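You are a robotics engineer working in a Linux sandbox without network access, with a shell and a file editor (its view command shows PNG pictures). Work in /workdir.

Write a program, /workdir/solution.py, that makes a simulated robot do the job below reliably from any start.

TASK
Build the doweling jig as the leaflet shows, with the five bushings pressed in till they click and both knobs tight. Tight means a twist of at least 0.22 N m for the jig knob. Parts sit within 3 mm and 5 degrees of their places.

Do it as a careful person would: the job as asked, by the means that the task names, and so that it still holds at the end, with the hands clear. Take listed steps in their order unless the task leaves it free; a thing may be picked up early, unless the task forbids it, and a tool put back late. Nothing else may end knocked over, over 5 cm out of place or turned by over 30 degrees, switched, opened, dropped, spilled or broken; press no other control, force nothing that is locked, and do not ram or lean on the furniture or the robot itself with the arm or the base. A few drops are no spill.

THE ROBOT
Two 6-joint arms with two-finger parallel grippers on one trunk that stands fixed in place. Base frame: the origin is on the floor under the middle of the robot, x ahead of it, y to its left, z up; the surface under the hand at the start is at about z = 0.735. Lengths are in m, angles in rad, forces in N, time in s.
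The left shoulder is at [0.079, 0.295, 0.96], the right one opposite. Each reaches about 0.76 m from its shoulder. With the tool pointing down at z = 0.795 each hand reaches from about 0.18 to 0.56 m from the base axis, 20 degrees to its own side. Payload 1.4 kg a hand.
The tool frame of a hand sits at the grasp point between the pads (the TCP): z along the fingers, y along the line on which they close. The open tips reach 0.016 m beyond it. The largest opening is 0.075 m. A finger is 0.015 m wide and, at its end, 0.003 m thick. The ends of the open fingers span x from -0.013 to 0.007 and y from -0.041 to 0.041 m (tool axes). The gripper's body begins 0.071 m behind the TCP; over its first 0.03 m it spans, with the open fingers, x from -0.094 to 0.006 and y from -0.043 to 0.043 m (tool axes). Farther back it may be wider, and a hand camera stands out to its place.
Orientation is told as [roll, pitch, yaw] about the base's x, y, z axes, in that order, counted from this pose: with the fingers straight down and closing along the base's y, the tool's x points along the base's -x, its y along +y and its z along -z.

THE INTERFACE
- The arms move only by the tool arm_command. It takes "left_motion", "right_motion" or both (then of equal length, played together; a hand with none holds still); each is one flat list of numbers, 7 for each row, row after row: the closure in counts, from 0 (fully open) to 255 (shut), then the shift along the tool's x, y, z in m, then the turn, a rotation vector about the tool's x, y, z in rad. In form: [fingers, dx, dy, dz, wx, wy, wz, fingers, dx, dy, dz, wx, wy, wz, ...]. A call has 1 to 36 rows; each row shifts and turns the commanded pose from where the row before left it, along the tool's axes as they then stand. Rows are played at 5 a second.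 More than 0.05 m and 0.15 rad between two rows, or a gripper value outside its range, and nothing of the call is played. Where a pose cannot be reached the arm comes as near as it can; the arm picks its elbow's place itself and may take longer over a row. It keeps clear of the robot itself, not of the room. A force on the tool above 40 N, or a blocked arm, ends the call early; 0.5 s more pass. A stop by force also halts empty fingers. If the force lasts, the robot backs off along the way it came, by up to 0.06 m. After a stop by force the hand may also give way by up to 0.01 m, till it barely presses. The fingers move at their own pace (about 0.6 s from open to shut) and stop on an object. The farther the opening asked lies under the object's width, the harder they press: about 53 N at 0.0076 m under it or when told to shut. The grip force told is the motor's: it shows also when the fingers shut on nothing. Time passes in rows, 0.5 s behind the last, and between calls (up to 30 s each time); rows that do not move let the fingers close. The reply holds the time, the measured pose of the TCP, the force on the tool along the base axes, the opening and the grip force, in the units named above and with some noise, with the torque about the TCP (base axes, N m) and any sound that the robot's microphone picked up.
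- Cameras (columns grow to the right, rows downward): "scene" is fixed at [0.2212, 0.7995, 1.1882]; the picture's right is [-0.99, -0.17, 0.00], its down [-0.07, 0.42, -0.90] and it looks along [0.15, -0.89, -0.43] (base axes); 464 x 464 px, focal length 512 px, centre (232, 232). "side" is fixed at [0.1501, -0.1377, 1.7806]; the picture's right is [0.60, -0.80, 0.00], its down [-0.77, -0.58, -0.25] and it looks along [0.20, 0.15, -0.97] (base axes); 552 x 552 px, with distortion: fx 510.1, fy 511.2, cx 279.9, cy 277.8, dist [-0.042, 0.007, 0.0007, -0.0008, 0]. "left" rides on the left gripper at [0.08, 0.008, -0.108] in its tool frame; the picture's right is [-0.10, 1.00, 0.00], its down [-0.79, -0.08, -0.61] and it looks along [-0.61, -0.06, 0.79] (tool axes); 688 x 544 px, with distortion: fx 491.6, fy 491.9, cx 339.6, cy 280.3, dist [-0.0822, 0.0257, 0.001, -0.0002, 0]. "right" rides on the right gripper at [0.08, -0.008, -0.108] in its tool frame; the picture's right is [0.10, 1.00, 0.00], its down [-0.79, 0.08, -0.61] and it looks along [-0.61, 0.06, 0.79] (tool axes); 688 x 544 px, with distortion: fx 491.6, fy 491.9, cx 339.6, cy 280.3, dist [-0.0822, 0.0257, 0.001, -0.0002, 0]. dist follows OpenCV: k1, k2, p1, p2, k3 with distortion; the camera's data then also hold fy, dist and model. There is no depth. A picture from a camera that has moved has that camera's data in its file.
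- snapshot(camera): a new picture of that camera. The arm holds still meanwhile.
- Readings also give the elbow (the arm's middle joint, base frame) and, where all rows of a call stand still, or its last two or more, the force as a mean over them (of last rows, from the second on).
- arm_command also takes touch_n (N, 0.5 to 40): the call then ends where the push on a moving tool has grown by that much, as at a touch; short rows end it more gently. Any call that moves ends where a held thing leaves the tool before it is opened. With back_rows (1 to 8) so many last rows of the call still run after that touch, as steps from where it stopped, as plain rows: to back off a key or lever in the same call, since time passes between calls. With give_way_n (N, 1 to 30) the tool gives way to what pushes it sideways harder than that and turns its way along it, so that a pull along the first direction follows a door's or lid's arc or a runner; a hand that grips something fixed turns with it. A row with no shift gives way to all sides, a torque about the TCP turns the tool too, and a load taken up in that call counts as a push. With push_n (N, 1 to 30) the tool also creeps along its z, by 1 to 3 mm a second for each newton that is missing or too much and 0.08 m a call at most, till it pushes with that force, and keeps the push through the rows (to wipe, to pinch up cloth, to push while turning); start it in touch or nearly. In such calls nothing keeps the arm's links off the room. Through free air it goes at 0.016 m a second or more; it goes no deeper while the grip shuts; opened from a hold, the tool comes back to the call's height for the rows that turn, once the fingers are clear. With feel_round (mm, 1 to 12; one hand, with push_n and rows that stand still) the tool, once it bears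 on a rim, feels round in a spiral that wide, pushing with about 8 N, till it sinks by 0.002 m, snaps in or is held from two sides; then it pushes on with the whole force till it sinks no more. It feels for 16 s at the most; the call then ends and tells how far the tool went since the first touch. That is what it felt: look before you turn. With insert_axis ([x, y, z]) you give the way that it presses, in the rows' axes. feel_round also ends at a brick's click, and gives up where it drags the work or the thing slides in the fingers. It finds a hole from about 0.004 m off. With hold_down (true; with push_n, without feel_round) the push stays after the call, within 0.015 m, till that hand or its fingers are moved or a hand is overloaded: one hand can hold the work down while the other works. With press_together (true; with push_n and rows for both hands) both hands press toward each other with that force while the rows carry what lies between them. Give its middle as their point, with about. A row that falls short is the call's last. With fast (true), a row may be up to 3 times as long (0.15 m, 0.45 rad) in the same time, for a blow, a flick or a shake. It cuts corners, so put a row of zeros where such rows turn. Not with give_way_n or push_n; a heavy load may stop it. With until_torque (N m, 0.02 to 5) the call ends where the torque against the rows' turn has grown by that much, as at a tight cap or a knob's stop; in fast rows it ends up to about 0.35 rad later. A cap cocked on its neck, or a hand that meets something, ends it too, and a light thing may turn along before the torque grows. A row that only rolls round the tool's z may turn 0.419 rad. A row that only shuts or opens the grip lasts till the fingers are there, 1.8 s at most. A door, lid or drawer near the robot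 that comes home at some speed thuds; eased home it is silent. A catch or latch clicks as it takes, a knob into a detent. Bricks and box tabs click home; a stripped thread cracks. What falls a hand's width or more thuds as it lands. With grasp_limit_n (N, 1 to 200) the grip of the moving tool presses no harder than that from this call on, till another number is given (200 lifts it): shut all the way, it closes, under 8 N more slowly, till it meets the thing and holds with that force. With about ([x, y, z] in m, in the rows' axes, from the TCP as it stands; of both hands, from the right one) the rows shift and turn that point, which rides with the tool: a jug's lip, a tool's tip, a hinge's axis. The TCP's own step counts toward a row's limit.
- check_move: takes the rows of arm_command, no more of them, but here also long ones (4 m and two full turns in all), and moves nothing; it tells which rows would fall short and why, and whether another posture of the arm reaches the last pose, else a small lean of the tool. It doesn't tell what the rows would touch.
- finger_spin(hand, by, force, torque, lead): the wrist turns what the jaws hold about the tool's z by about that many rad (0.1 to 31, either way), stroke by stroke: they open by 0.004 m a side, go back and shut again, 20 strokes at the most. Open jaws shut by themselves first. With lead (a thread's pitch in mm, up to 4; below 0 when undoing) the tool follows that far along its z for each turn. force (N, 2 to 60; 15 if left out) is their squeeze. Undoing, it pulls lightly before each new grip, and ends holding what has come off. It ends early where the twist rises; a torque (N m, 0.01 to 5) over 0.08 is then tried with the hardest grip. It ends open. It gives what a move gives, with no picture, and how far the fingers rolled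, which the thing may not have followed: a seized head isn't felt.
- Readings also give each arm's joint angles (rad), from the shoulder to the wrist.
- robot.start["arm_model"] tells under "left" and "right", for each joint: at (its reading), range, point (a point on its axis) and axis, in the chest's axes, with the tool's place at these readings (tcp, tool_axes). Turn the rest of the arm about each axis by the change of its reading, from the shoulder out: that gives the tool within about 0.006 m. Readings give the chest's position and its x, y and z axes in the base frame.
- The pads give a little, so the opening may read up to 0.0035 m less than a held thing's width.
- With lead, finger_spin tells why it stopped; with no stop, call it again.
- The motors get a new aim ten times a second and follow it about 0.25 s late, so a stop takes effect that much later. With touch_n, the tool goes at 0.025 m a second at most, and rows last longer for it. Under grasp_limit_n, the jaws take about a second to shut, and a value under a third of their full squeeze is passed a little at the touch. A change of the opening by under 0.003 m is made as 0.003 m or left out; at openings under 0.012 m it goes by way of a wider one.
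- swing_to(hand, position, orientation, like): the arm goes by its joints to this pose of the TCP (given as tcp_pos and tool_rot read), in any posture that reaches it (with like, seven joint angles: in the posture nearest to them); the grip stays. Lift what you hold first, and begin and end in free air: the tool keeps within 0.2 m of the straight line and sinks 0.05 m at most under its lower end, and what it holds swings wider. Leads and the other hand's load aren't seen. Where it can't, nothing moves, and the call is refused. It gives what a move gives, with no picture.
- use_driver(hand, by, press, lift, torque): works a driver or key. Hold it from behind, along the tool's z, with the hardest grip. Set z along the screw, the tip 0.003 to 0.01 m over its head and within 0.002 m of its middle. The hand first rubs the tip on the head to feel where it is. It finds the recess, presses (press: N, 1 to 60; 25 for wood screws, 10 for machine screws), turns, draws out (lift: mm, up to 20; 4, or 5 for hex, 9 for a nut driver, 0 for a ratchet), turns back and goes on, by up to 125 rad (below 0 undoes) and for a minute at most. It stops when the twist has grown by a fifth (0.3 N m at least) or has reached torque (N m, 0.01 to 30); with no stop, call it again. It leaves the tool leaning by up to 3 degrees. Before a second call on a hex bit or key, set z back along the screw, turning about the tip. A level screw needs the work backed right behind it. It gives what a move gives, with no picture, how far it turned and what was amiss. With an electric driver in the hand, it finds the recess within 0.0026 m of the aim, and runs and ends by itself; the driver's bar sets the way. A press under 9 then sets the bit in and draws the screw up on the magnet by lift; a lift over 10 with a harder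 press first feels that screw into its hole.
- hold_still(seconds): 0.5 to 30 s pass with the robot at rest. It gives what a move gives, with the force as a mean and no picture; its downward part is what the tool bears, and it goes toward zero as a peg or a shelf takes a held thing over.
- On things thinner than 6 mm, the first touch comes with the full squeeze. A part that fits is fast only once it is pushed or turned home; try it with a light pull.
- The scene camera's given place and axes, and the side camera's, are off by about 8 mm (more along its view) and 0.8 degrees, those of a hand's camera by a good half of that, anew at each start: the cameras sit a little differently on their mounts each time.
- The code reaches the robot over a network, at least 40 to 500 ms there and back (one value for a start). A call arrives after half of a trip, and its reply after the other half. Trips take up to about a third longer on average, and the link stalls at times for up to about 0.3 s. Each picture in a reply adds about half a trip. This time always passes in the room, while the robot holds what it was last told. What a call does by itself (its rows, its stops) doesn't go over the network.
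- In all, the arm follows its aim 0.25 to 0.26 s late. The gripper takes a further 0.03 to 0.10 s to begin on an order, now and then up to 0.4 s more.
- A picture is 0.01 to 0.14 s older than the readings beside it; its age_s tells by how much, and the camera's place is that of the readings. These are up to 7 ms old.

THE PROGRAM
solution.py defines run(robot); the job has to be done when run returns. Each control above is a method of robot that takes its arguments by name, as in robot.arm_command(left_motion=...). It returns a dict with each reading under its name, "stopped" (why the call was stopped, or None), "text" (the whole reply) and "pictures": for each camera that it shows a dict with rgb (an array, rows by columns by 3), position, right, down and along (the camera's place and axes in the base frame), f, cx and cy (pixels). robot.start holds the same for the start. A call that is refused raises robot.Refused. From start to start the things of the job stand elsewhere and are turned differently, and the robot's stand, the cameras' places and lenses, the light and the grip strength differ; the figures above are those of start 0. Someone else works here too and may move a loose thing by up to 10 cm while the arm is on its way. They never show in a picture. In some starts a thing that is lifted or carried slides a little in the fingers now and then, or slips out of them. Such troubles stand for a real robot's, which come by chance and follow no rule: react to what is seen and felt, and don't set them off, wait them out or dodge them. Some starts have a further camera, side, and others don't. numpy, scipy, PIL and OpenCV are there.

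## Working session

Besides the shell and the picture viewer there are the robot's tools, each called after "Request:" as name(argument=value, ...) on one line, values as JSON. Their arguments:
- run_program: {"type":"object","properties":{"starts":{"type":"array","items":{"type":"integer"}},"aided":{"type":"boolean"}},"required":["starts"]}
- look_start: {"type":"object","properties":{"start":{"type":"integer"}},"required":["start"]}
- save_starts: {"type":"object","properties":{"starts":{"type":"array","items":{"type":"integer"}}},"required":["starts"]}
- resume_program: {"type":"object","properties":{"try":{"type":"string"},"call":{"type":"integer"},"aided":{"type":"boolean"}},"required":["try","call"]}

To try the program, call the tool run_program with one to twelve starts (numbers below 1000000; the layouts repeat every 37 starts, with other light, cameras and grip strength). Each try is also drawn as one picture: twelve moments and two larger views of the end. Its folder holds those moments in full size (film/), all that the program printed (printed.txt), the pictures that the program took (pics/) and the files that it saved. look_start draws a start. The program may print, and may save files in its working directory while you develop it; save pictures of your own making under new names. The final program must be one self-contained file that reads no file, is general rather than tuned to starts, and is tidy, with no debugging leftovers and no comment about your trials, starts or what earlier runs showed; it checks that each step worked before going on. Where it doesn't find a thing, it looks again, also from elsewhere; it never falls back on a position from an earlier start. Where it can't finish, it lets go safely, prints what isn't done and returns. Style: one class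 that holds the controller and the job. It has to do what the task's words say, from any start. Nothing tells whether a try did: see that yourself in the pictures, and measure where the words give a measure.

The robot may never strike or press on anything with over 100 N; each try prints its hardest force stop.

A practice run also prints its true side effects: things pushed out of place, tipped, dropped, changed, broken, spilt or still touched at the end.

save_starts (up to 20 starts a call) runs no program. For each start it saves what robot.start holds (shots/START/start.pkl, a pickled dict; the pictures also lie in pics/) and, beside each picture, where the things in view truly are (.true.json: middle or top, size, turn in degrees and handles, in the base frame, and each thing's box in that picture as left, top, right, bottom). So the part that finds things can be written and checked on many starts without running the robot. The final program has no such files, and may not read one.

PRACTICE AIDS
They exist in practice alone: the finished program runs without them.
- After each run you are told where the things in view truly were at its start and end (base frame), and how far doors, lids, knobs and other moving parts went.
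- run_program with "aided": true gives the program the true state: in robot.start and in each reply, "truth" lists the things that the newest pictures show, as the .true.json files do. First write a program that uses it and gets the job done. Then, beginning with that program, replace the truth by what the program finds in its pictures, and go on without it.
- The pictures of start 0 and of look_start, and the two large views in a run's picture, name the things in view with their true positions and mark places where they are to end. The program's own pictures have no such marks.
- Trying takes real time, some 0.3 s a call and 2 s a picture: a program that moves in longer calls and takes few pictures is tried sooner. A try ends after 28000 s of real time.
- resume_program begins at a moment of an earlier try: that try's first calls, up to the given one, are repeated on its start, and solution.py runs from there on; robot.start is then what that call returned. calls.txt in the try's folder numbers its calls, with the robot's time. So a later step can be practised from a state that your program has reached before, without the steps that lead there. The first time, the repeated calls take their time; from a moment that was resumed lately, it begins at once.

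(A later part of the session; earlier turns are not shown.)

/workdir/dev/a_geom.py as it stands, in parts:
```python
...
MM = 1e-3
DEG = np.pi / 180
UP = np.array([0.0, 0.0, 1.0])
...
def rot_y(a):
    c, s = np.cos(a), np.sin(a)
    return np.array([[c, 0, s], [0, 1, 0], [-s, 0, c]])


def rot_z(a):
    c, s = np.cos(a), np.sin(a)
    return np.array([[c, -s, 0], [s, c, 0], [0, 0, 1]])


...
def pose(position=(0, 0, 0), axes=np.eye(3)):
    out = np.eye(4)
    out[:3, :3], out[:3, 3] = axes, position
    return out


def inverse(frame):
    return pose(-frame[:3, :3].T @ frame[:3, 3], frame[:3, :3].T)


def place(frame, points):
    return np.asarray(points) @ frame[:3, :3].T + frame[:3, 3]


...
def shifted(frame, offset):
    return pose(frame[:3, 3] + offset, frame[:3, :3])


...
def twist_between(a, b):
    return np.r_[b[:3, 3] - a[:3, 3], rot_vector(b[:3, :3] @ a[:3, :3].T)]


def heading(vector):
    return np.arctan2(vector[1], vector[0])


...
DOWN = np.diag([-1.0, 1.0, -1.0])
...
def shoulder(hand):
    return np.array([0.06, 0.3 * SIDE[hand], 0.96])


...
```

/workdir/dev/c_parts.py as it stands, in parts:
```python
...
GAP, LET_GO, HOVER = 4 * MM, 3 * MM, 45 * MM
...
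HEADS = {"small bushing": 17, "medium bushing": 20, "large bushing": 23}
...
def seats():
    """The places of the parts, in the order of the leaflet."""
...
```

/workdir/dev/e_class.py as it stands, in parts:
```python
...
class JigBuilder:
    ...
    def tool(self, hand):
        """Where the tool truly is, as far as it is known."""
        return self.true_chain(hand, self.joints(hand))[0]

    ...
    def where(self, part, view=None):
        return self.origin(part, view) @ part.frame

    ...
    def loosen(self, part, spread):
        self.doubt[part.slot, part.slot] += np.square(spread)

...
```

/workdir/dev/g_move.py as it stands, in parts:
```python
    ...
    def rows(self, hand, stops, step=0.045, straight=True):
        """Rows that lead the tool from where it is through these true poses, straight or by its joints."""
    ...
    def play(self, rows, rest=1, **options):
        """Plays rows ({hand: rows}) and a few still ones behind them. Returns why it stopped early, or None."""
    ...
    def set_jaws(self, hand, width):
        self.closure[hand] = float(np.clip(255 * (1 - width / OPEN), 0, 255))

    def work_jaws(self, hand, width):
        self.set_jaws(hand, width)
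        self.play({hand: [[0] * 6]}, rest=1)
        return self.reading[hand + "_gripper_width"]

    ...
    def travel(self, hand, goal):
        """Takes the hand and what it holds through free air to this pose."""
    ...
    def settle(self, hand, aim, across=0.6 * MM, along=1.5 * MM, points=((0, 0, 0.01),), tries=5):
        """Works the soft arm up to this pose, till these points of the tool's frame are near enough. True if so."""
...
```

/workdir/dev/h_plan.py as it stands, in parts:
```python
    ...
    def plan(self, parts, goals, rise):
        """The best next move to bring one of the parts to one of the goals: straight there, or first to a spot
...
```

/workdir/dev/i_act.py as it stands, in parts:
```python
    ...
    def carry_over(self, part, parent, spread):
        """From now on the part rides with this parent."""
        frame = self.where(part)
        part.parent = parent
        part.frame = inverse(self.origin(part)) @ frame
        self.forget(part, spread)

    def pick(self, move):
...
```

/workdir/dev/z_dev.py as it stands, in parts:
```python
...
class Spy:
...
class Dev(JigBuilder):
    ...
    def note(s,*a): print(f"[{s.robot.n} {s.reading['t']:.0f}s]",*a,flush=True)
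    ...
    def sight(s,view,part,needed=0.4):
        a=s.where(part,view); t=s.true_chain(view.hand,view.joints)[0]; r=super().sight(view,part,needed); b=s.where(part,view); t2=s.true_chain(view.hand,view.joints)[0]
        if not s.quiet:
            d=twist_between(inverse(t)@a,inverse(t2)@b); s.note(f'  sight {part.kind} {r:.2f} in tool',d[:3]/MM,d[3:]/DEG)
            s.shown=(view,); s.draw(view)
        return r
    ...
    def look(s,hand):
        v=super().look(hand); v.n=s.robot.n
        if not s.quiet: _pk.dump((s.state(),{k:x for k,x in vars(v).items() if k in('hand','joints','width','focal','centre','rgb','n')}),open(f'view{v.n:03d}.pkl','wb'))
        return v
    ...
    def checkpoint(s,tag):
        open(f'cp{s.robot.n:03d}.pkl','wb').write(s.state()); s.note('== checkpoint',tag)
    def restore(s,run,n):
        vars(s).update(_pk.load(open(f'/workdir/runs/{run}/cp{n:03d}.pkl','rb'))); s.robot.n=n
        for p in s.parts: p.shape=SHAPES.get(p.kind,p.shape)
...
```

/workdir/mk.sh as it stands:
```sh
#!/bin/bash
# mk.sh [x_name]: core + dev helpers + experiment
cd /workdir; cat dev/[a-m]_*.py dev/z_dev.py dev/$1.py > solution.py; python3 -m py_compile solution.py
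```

View /workdir/tmp/m.png

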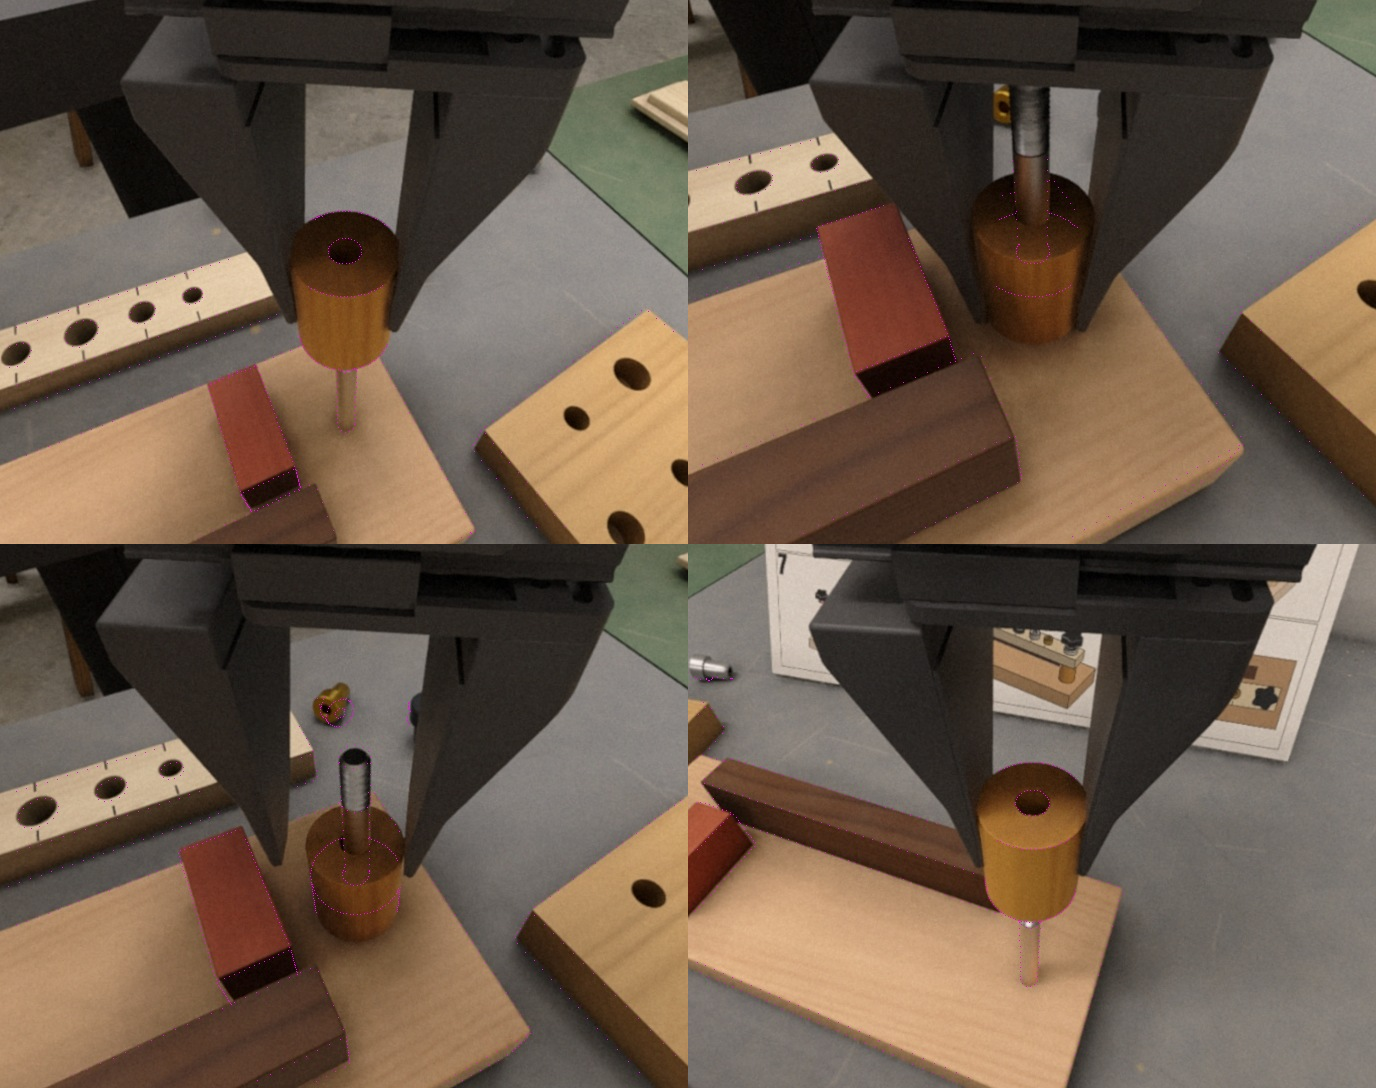

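```bash
cd /workdir
cat > dev/x_try.py <<'E'
def insert(J,move,S):
    part,hand=move.part,move.hand; bar=J.seats[4].part
    def aim(h): return shifted(J.bed.frame@S.frames[move.goal],h*UP)@inverse(part.frame)
    def off():
        e=twist_between(S.frames[move.goal],inverse(J.bed.frame)@J.where(part)); return np.r_[e[:3]/MM,e[3:]/DEG],J.reading[hand+'_force']
    tip=-0.018*('bushing' in part.kind)
    if 'bushing' in part.kind: S.frames[:,:2,3]=place(bar.frame,(S.frames[0,0,3]*np.sign(bar.frame[0,0]),0,0))[:2]
    J.travel(hand,aim(S.entry+0.022)); J.settle(hand,aim(S.entry+0.012),3*MM,5*MM)
    for h in 0.002,:
        v=J.look(hand); J.sight(v,J.bed); J.sight(v,bar); J.sight(v,part,0.3)
        pts=place(part.frame,[(0,0,tip)])
        ok=J.settle(hand,aim(S.entry+h),0.5*MM,1.5*MM,pts); J.note('  settled',ok,*off())
    J.sight(J.look(hand),part,0.3)
    for h in np.arange(S.entry-0.005,0.002,-0.004):
        J.play({hand:J.rows(hand,[aim(h)],0.004)},rest=2); J.note(f'  down to {h/MM:.0f}',*off())
        if off()[0][2]*MM>h+0.004:
            d=J.tool(hand)[:3,:3].T@-UP
            J.play({hand:[[0]*6]},push_n=8,feel_round=3,insert_axis=d.tolist()); J.note('  felt',*off()); break
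    v=J.look(hand); J.sight(v,part,0.3)
    J.carry_over(part,J.bed,np.r_[1,1,2,0,0,0]*MM+np.r_[0,0,0,1,1,0]*DEG)
    J.work_jaws(hand,move.width+2*LET_GO)
    J.play({hand:J.rows(hand,[shifted(J.tool(hand),UP*0.03)],0.015)})
    v=J.look(hand); J.sight(v,J.bed); J.sight(v,part,0.3); J.note('  placed',*off()); S.part=part
def press(J,hand,S,lean,force):
    part=S.part; top=place(J.where(part),(0,0,0.009)); top[2]=place(J.bed.frame,(0,0,0.101))[2]
    yaw=heading(top-shoulder(hand)); R=rot_z(yaw)@rot_y(lean*DEG)@DOWN
    T=pose(top-R@(np.array([0.8+6*min(1,abs(lean)/10),0,16])*MM),R)
    J.set_jaws(hand,HEADS[part.kind]*MM-0.008); J.travel(hand,shifted(T,0.03*UP)); J.sight(J.look(hand),J.bed); J.settle(hand,shifted(T,0.008*UP))
    def off(): e=twist_between(T,J.tool(hand)); return np.r_[e[:3]/MM,e[3:]/DEG],J.reading[hand+'_force']
    for f in force:
        J.play({hand:[[0]*6]*5},push_n=f,insert_axis=(R.T@-UP).tolist()); J.note('  pressed',f,*off())
    J.look(hand); J.play({hand:J.rows(hand,[shifted(T,UP*0.03)],0.015)}); J.note('  back',*off())
    J.set_jaws(hand,0.04); J.play({hand:J.rows(hand,[shifted(T,UP*0.03)],0.015)})
    v=J.look(hand); J.sight(v,J.bed); J.loosen(part,(0,0,0.002,0,0,0)); J.sight(v,part,0.3); J.note('  now',part.frame[:3,3]/MM)
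def run(robot):
    J=Dev(Spy(robot)); J.restore('010_start14',155)
    for S,lean in zip((J.seats[7],J.seats[6],J.seats[8]),(0,-25,0)):
        J.checkpoint(S.kind); goals=J.bed.frame@S.frames; goals[:,2,3]+=0.006
        move=J.plan([p for p in J.parts if p.kind==S.kind and p.parent is None],goals,S.entry+0.006)
        J.note('plan',S.kind,move.hand,round(move.cost,1),'stage',move.stage is not None,'lean',np.arccos(-move.hold[2,2])/DEG)
        J.pick(move); J.note('  width',J.reading[move.hand+'_gripper_width'],J.reading[move.hand+'_grasp_force'])
        insert(J,move,S); press(J,move.hand,S,lean,(6,12,20,30))
    J.checkpoint('end')
E
./mk.sh x_try
```

```text
(no output)
```

Request:
resume_program(try="010_start14", call=155)

```text
start 14: the program crashed; ended at 186 s after 0 calls; force stops 1, the hardest at 40 N; side effects: none; picture: runs/011_start14/film.png
truly, at the start (base frame, m): jig bed middle [0.432, -0.14, 0.79], turned -97.0 degrees; jig fence middle [0.541, -0.19, 0.751], turned -101.0 degrees; jig stop middle [0.515, -0.325, 0.749], turned 111.0 degrees; guide bar middle [0.312, -0.127, 0.745], turned -98.0 degrees; turned spacer middle [0.293, 0.1, 0.755], turned -123.0 degrees; thick jig washer middle [0.254, -0.371, 0.739], turned -139.0 degrees; turned spacer middle [0.243, -0.005, 0.755], turned -150.0 degrees; thick jig washer middle [0.279, -0.307, 0.739], turned 39.0 degrees; small drill bushing middle [0.307, 0.035, 0.743], turned 173.0 degrees; medium drill bushing middle [0.611, 0.075, 0.744], turned -76.0 degrees; large drill bushing middle [0.359, 0.065, 0.748], turned -27.0 degrees; medium drill bushing middle [0.322, 0.199, 0.744], turned 60.0 degrees; small drill bushing middle [0.536, 0.174, 0.743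], turned -151.0 degrees; jig knob middle [0.238, -0.211, 0.748], turned 2.0 degrees; jig knob middle [0.342, -0.401, 0.748], turned -25.0 degrees; bushing holder middle [0.511, 0.089, 0.748], turned -88.0 degrees
truly, at the end (base frame, m): jig bed middle [0.432, -0.14, 0.79], turned -97.0 degrees; jig fence middle [0.459, -0.143, 0.783], turned -97.0 degrees; jig stop middle [0.425, -0.069, 0.781], turned 83.0 degrees; guide bar middle [0.424, -0.14, 0.817], turned -97.0 degrees; turned spacer middle [0.436, -0.031, 0.787], turned -105.0 degrees; thick jig washer middle [0.254, -0.371, 0.739], turned -139.0 degrees; turned spacer middle [0.411, -0.249, 0.787], turned -106.0 degrees; thick jig washer middle [0.279, -0.307, 0.739], turned 39.0 degrees; small drill bushing middle [0.307, 0.035, 0.743], turned 173.0 degrees; medium drill bushing middle [0.611, 0.075, 0.744], turned -76.0 degrees; large drill bushing middle [0.359, 0.065, 0.748], turned -27.0 degrees; medium drill bushing middle [0.322, 0.199, 0.744], turned 60.0 degrees; small drill bushing middle [0.536, 0.174, 0.743], turned -151.0 degrees; jig knob middle [0.238, -0.211, 0.748], turned 2.0 degrees; jig knob middle [0.342, -0.401, 0.748], turned -25.0 degrees; bushing holder middle [0.511, 0.089, 0.748], turned -88.0 degrees
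Traceback (most recent call last):
  File "solution.py", line 1208, in run
    J=Dev(Spy(robot)); J.restore('010_start14',155)
  File "solution.py", line 576, in __init__
    picture = robot.start["pictures"][hand]
              ~~~~~~~~~~~~~~~~~~~~~~~^^^^^^
KeyError: 'left'
```

```bash
cd /workdir && ls && ls dev && wc -l dev/*.py && cat mk.sh
```

```text
__pycache__
dev
mk.sh
mont.py
pics
runs
shots
solution.py
start0
tmp
a_geom.py
b_shapes.py
base.py
c_parts.py
d_image.py
e1.py
e2.py
e3.py
e_class.py
f_find.py
g_move.py
h_plan.py
i_act.py
lab.py
shapefit.py
vis0.py
x_probe.py
x_servo.py
x_survey.py
x_try.py
z_dev.py
  157 dev/a_geom.py
  101 dev/b_shapes.py
   72 dev/base.py
  158 dev/c_parts.py
  131 dev/d_image.py
   15 dev/e1.py
   30 dev/e2.py
   31 dev/e3.py
  218 dev/e_class.py
   95 dev/f_find.py
   94 dev/g_move.py
  105 dev/h_plan.py
   35 dev/i_act.py
   58 dev/lab.py
   40 dev/shapefit.py
  102 dev/vis0.py
   16 dev/x_probe.py
   26 dev/x_servo.py
   14 dev/x_survey.py
   43 dev/x_try.py
   78 dev/z_dev.py
 1619 total
#!/bin/bash
# mk.sh [x_name]: core + dev helpers + experiment
cd /workdir; cat dev/[a-m]_*.py dev/z_dev.py dev/$1.py > solution.py; python3 -m py_compile solution.py
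```

```bash
cd /workdir && cat dev/a_geom.py dev/b_shapes.py
```

```text
from itertools import product
from types import SimpleNamespace as Record

import cv2
import numpy as np
from scipy.spatial.transform import Rotation

MM = 1e-3
DEG = np.pi / 180
UP = np.array([0.0, 0.0, 1.0])
TABLE = 0.735
HANDS = ("left", "right")
SIDE = {"left": 1.0, "right": -1.0}

# ---------------------------------------------------------------- poses (4 x 4)


def rot_x(a):
    c, s = np.cos(a), np.sin(a)
    return np.array([[1, 0, 0], [0, c, -s], [0, s, c]])


def rot_y(a):
    c, s = np.cos(a), np.sin(a)
    return np.array([[c, 0, s], [0, 1, 0], [-s, 0, c]])


def rot_z(a):
    c, s = np.cos(a), np.sin(a)
    return np.array([[c, -s, 0], [s, c, 0], [0, 0, 1]])


def rot(vector):
    return cv2.Rodrigues(np.asarray(vector, float))[0]


def rot_vector(matrix):
    return Rotation.from_matrix(matrix).as_rotvec()


def pose(position=(0, 0, 0), axes=np.eye(3)):
    out = np.eye(4)
    out[:3, :3], out[:3, 3] = axes, position
    return out


def inverse(frame):
    return pose(-frame[:3, :3].T @ frame[:3, 3], frame[:3, :3].T)


def place(frame, points):
    return np.asarray(points) @ frame[:3, :3].T + frame[:3, 3]


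def local(frame, points):
    return (np.asarray(points) - frame[:3, 3]) @ frame[:3, :3]


def shifted(frame, offset):
    return pose(frame[:3, 3] + offset, frame[:3, :3])


def twisted(frame, twist):
    """The frame shifted by twist[:3] and turned about its own origin by twist[3:]."""
    return pose(frame[:3, 3] + twist[:3], rot(twist[3:]) @ frame[:3, :3])


def twist_between(a, b):
    return np.r_[b[:3, 3] - a[:3, 3], rot_vector(b[:3, :3] @ a[:3, :3].T)]


def heading(vector):
    return np.arctan2(vector[1], vector[0])


def wrap(angle, period=2 * np.pi):
    return (angle + period / 2) % period - period / 2


def norm(vector):
    return float(np.linalg.norm(vector))


# ---------------------------------------------------------------- the arms

DOWN = np.diag([-1.0, 1.0, -1.0])
LINKS = np.array([[20, 0, 0], [0, 0, 264], [245, 0, 60], [0, 0, -74], [0, 0, 0], [-44, 0, -166.3]]) * MM
JOINT_LOW = np.array([-2.5, -1.535, -1.535, -3.106, -1.535, -2.059])
JOINT_HIGH = np.array([2.5, 2.059, 1.483, -0.035, 1.535, 2.059])
FOREARM, ELBOW_BEND = np.hypot(0.245, 0.06), np.arctan2(0.245, 0.06)


def shoulder(hand):
    return np.array([0.06, 0.3 * SIDE[hand], 0.96])


def chain(hand, joints, trunk=np.eye(4)):
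    """The tool's pose, and a point on and the direction of each joint's axis."""
    at, axes, points, directions = place(trunk, shoulder(hand)), trunk[:3, :3], [], []
    for turn, axis, angle, link in zip((rot_z, rot_y, rot_y, rot_y, rot_x, rot_z), (2, 1, 1, 1, 0, 2), joints, LINKS):
        axes = axes @ turn(angle)
        points.append(at)
        directions.append(axes[:, axis])
        at = at + axes @ link
    return pose(at, axes @ DOWN), np.array(points), np.array(directions)


def solve_joints(hand, tools):
    """Elbow-up joint angles for one or many tool poses; past its reach the arm is stretched out."""
    axes = tools[..., :3, :3] @ DOWN
    x, y, z = np.moveaxis(tools[..., :3, 3] - axes @ LINKS[5] - shoulder(hand), -1, 0)
    swing = np.arctan2(y, x)
    cos, sin = np.cos(swing)[..., None], np.sin(swing)[..., None]
    ahead, aside = cos * axes[..., 0, :] + sin * axes[..., 1, :], cos * axes[..., 1, :] - sin * axes[..., 0, :]
    pitch = np.arctan2(ahead[..., 2], axes[..., 2, 2])
    out, up, upper = np.hypot(x, y) - LINKS[0, 0] - LINKS[3, 2] * np.sin(pitch), z - LINKS[3, 2] * np.cos(pitch), LINKS[1, 2]
    bend = np.arccos(np.clip((out**2 + up**2 - upper**2 - FOREARM**2) / (2 * upper * FOREARM), -1, 1))
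    lift = np.arctan2(out, up) - np.arctan2(FOREARM * np.sin(bend), upper + FOREARM * np.cos(bend))
    elbow = bend - ELBOW_BEND
    return np.stack([swing, lift, elbow, pitch - lift - elbow, np.arcsin(np.clip(-aside[..., 2], -1, 1)),
                     np.arctan2(aside[..., 0], aside[..., 1])], -1)


def joint_margin(joints):
    """How far (rad) each posture is from a joint's end or a stretched elbow."""
    return np.minimum(np.minimum(joints - JOINT_LOW, JOINT_HIGH - joints).min(-1), 0.5 * (joints[..., 2] + ELBOW_BEND - 0.25))


# An arm's calibration: 6 joint zero errors, the camera's shift and turn on its mount, 5 gains for the sag
# of the joints under the arm's weight, the play that the 6 joints have taken up, and the trunk's shift and lean.
MOUNT, PLAY, TRUNK = slice(6, 12), slice(17, 23), slice(23, 29)
JOINT_PLAY = np.array([0.15, 0.08, 0.1, 0.2, 0.2, 0.25]) * DEG
CALIBRATION_MEAN = np.r_[np.zeros(12), np.array([0.04, 0.2, 0.25, 0.25, 0.3]) * DEG, np.zeros(12)]
CALIBRATION_SPREAD = np.r_[np.full(6, 2.2 * DEG), np.full(3, 5.5 * MM), np.full(3, 0.45 * DEG),
                           np.array([0.03, 0.1, 0.1, 0.2, 0.2]) * DEG, JOINT_PLAY,
                           np.full(3, 0.8 * MM), np.full(3, 0.15 * DEG)]
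SHARED_SPREAD = np.r_[np.zeros(TRUNK.start + 2), 3 * MM, 1.2 * DEG, 1.2 * DEG, 0]
CHEST = pose((0, 0, 0.96))


def error_basis(hand, joints):
    """The matrix that turns a calibration into the joints' errors in this posture."""
    tool, points, directions = chain(hand, joints)
    weights = ((points[1] + points[2]) / 2, 11.8), ((points[2] + points[3]) / 2, 9.8), (points[3], 4.4), \
        (points[4], 3.9), (place(tool, (-0.044, 0, -0.11)), 6.9)
    load = [sum(w * ((at[0] - points[j, 0]) * directions[j, 1] - (at[1] - points[j, 1]) * directions[j, 0])
                for at, w in weights[j - 1:]) for j in (1, 3, 4)]
    basis = np.eye(6, TRUNK.stop) + np.eye(6, TRUNK.stop, PLAY.start)
    basis[[1, 3, 4, 3, 4], 12 + np.arange(5)] = load[0], np.tanh(load[1] / 0.1), np.tanh(load[2] / 0.1), *load[1:]
    return basis


def screws(at, axes):
    """Shifts along and turns about these axes through a point, as motions (v, w) of the base frame."""
    return np.block([[axes, np.cross(at, axes.T).T], [np.zeros((3, 3)), axes]])


# ---------------------------------------------------------------- shapes (given in mm)


def block(length, width, bottom, top):
    return Record(kind="block", low=np.array([-length / 2, -width / 2, bottom]) * MM,
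                  high=np.array([length / 2, width / 2, top]) * MM)


def drum(diameter, bottom, top, x=0, y=0, rims=(True, True), lobes=0):
    return Record(kind="drum", at=np.array([x, y]) * MM, radius=diameter / 2 * MM, bottom=bottom * MM, top=top * MM,
                  rims=rims, lobes=lobes * MM)


def ring(diameter, z, x=0, y=0, facing=1):
    return Record(kind="ring", at=np.array([x, y]) * MM, radius=diameter / 2 * MM, z=z * MM, facing=facing)


def outline(shape, eye, step):
    """Points and tangents of the edges of a shape that face the eye, all in the shape's frame."""
    points, tangents = [], []

    def line(a, b):
        count = max(2, int(norm(b - a) / step))
        points.append(a + (np.arange(count)[:, None] + 0.5) / count * (b - a))
        tangents.append(np.tile((b - a) / norm(b - a), (count, 1)))

    for solid in shape:
        if solid.kind == "block":
            ends = np.array([solid.low, solid.high])
            faces = np.array([eye < solid.low, eye > solid.high])
            for a, b, c in (0, 1, 2), (1, 2, 0), (2, 0, 1):
                for i, j in np.ndindex(2, 2):
                    if faces[i, b] or faces[j, c]:
                        edge = ends.copy()
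                        edge[:, b], edge[:, c] = ends[i, b], ends[j, c]
                        line(*edge)
            continue
        angle = np.linspace(0, 2 * np.pi, max(12, int(9 * solid.radius / step)), endpoint=False)
        out, along = np.c_[np.cos(angle), np.sin(angle), 0 * angle], np.c_[-np.sin(angle), np.cos(angle), 0 * angle]
        if solid.kind == "ring":
            if (eye[2] - solid.z) * solid.facing > 0.2 * norm(eye - (*solid.at, solid.z)):
                points.append(out * solid.radius + (*solid.at, solid.z))
                tangents.append(along)
            continue
        radius = solid.radius + solid.lobes * np.cos(5 * angle)[:, None]
        along = along * radius - out * 5 * solid.lobes * np.sin(5 * angle)[:, None]
        rim, along = out * radius + (*solid.at, 0), along / np.linalg.norm(along, axis=1, keepdims=True)
        wall = (eye[0] - rim[:, 0]) * along[:, 1] > (eye[1] - rim[:, 1]) * along[:, 0]
        for z, cap, drawn in zip((solid.bottom, solid.top), (eye[2] < solid.bottom, eye[2] > solid.top), solid.rims):
            if drawn:
                points.append(rim[wall | cap] + z * UP)
                tangents.append(along[wall | cap])
        away = eye[:2] - solid.at
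        if not solid.lobes and norm(away) > 0.25 * abs(eye[2] - solid.top) + solid.radius:
            for a in heading(away) + np.array([-1, 1]) * np.arccos(solid.radius / norm(away)):
                foot = solid.at + solid.radius * np.array([np.cos(a), np.sin(a)])
                line(np.r_[foot, solid.bottom], np.r_[foot, solid.top])
    return np.vstack(points), np.vstack(tangents)


def crossed(shape, points, eye, grow=-0.4 * MM):
    """Which of the lines of sight from these points to the eye pass through the shape."""
    sight = eye - points
    sight[abs(sight) < 1e-9] = 1e-9
    hit = np.zeros(len(points), bool)
    for solid in shape:
        if solid.kind == "block":
            a, b = (solid.low - grow - points) / sight, (solid.high + grow - points) / sight
            enter, leave = np.minimum(a, b).max(1), np.maximum(a, b).min(1)
        elif solid.kind == "drum":
            a, b = (solid.bottom - grow - points[:, 2]) / sight[:, 2], (solid.top + grow - points[:, 2]) / sight[:, 2]
            off, flat = points[:, :2] - solid.at, sight[:, :2]
            square = (flat**2).sum(1)
            middle = -(off * flat).sum(1) / square
            radius = solid.radius + grow
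            if solid.lobes:
                where = off + flat * b[:, None]
                radius = radius + solid.lobes * np.cos(5 * np.arctan2(where[:, 1], where[:, 0]))
            half = np.sqrt(np.maximum(middle**2 - ((off**2).sum(1) - radius**2) / square, 0))
            enter, leave = np.maximum(np.minimum(a, b), middle - half), np.minimum(np.maximum(a, b), middle + half)
        else:
            continue
        hit |= np.minimum(leave, 1) > np.maximum(enter, 0) + 1e-7
    return hit


def distance_to(shape, points):
    """Distance from each point to the shape (negative inside)."""
    best = np.full(len(points), np.inf)
    for solid in shape:
        if solid.kind == "block":
            gap = np.maximum(solid.low - points, points - solid.high)
        elif solid.kind == "drum":
            gap = np.c_[np.hypot(*(points[:, :2] - solid.at).T) - solid.radius - solid.lobes,
                        np.maximum(solid.bottom - points[:, 2], points[:, 2] - solid.top)]
        else:
            continue
        best = np.minimum(best, np.linalg.norm(np.maximum(gap, 0), axis=1) + np.minimum(gap.max(1), 0))
    return best
```

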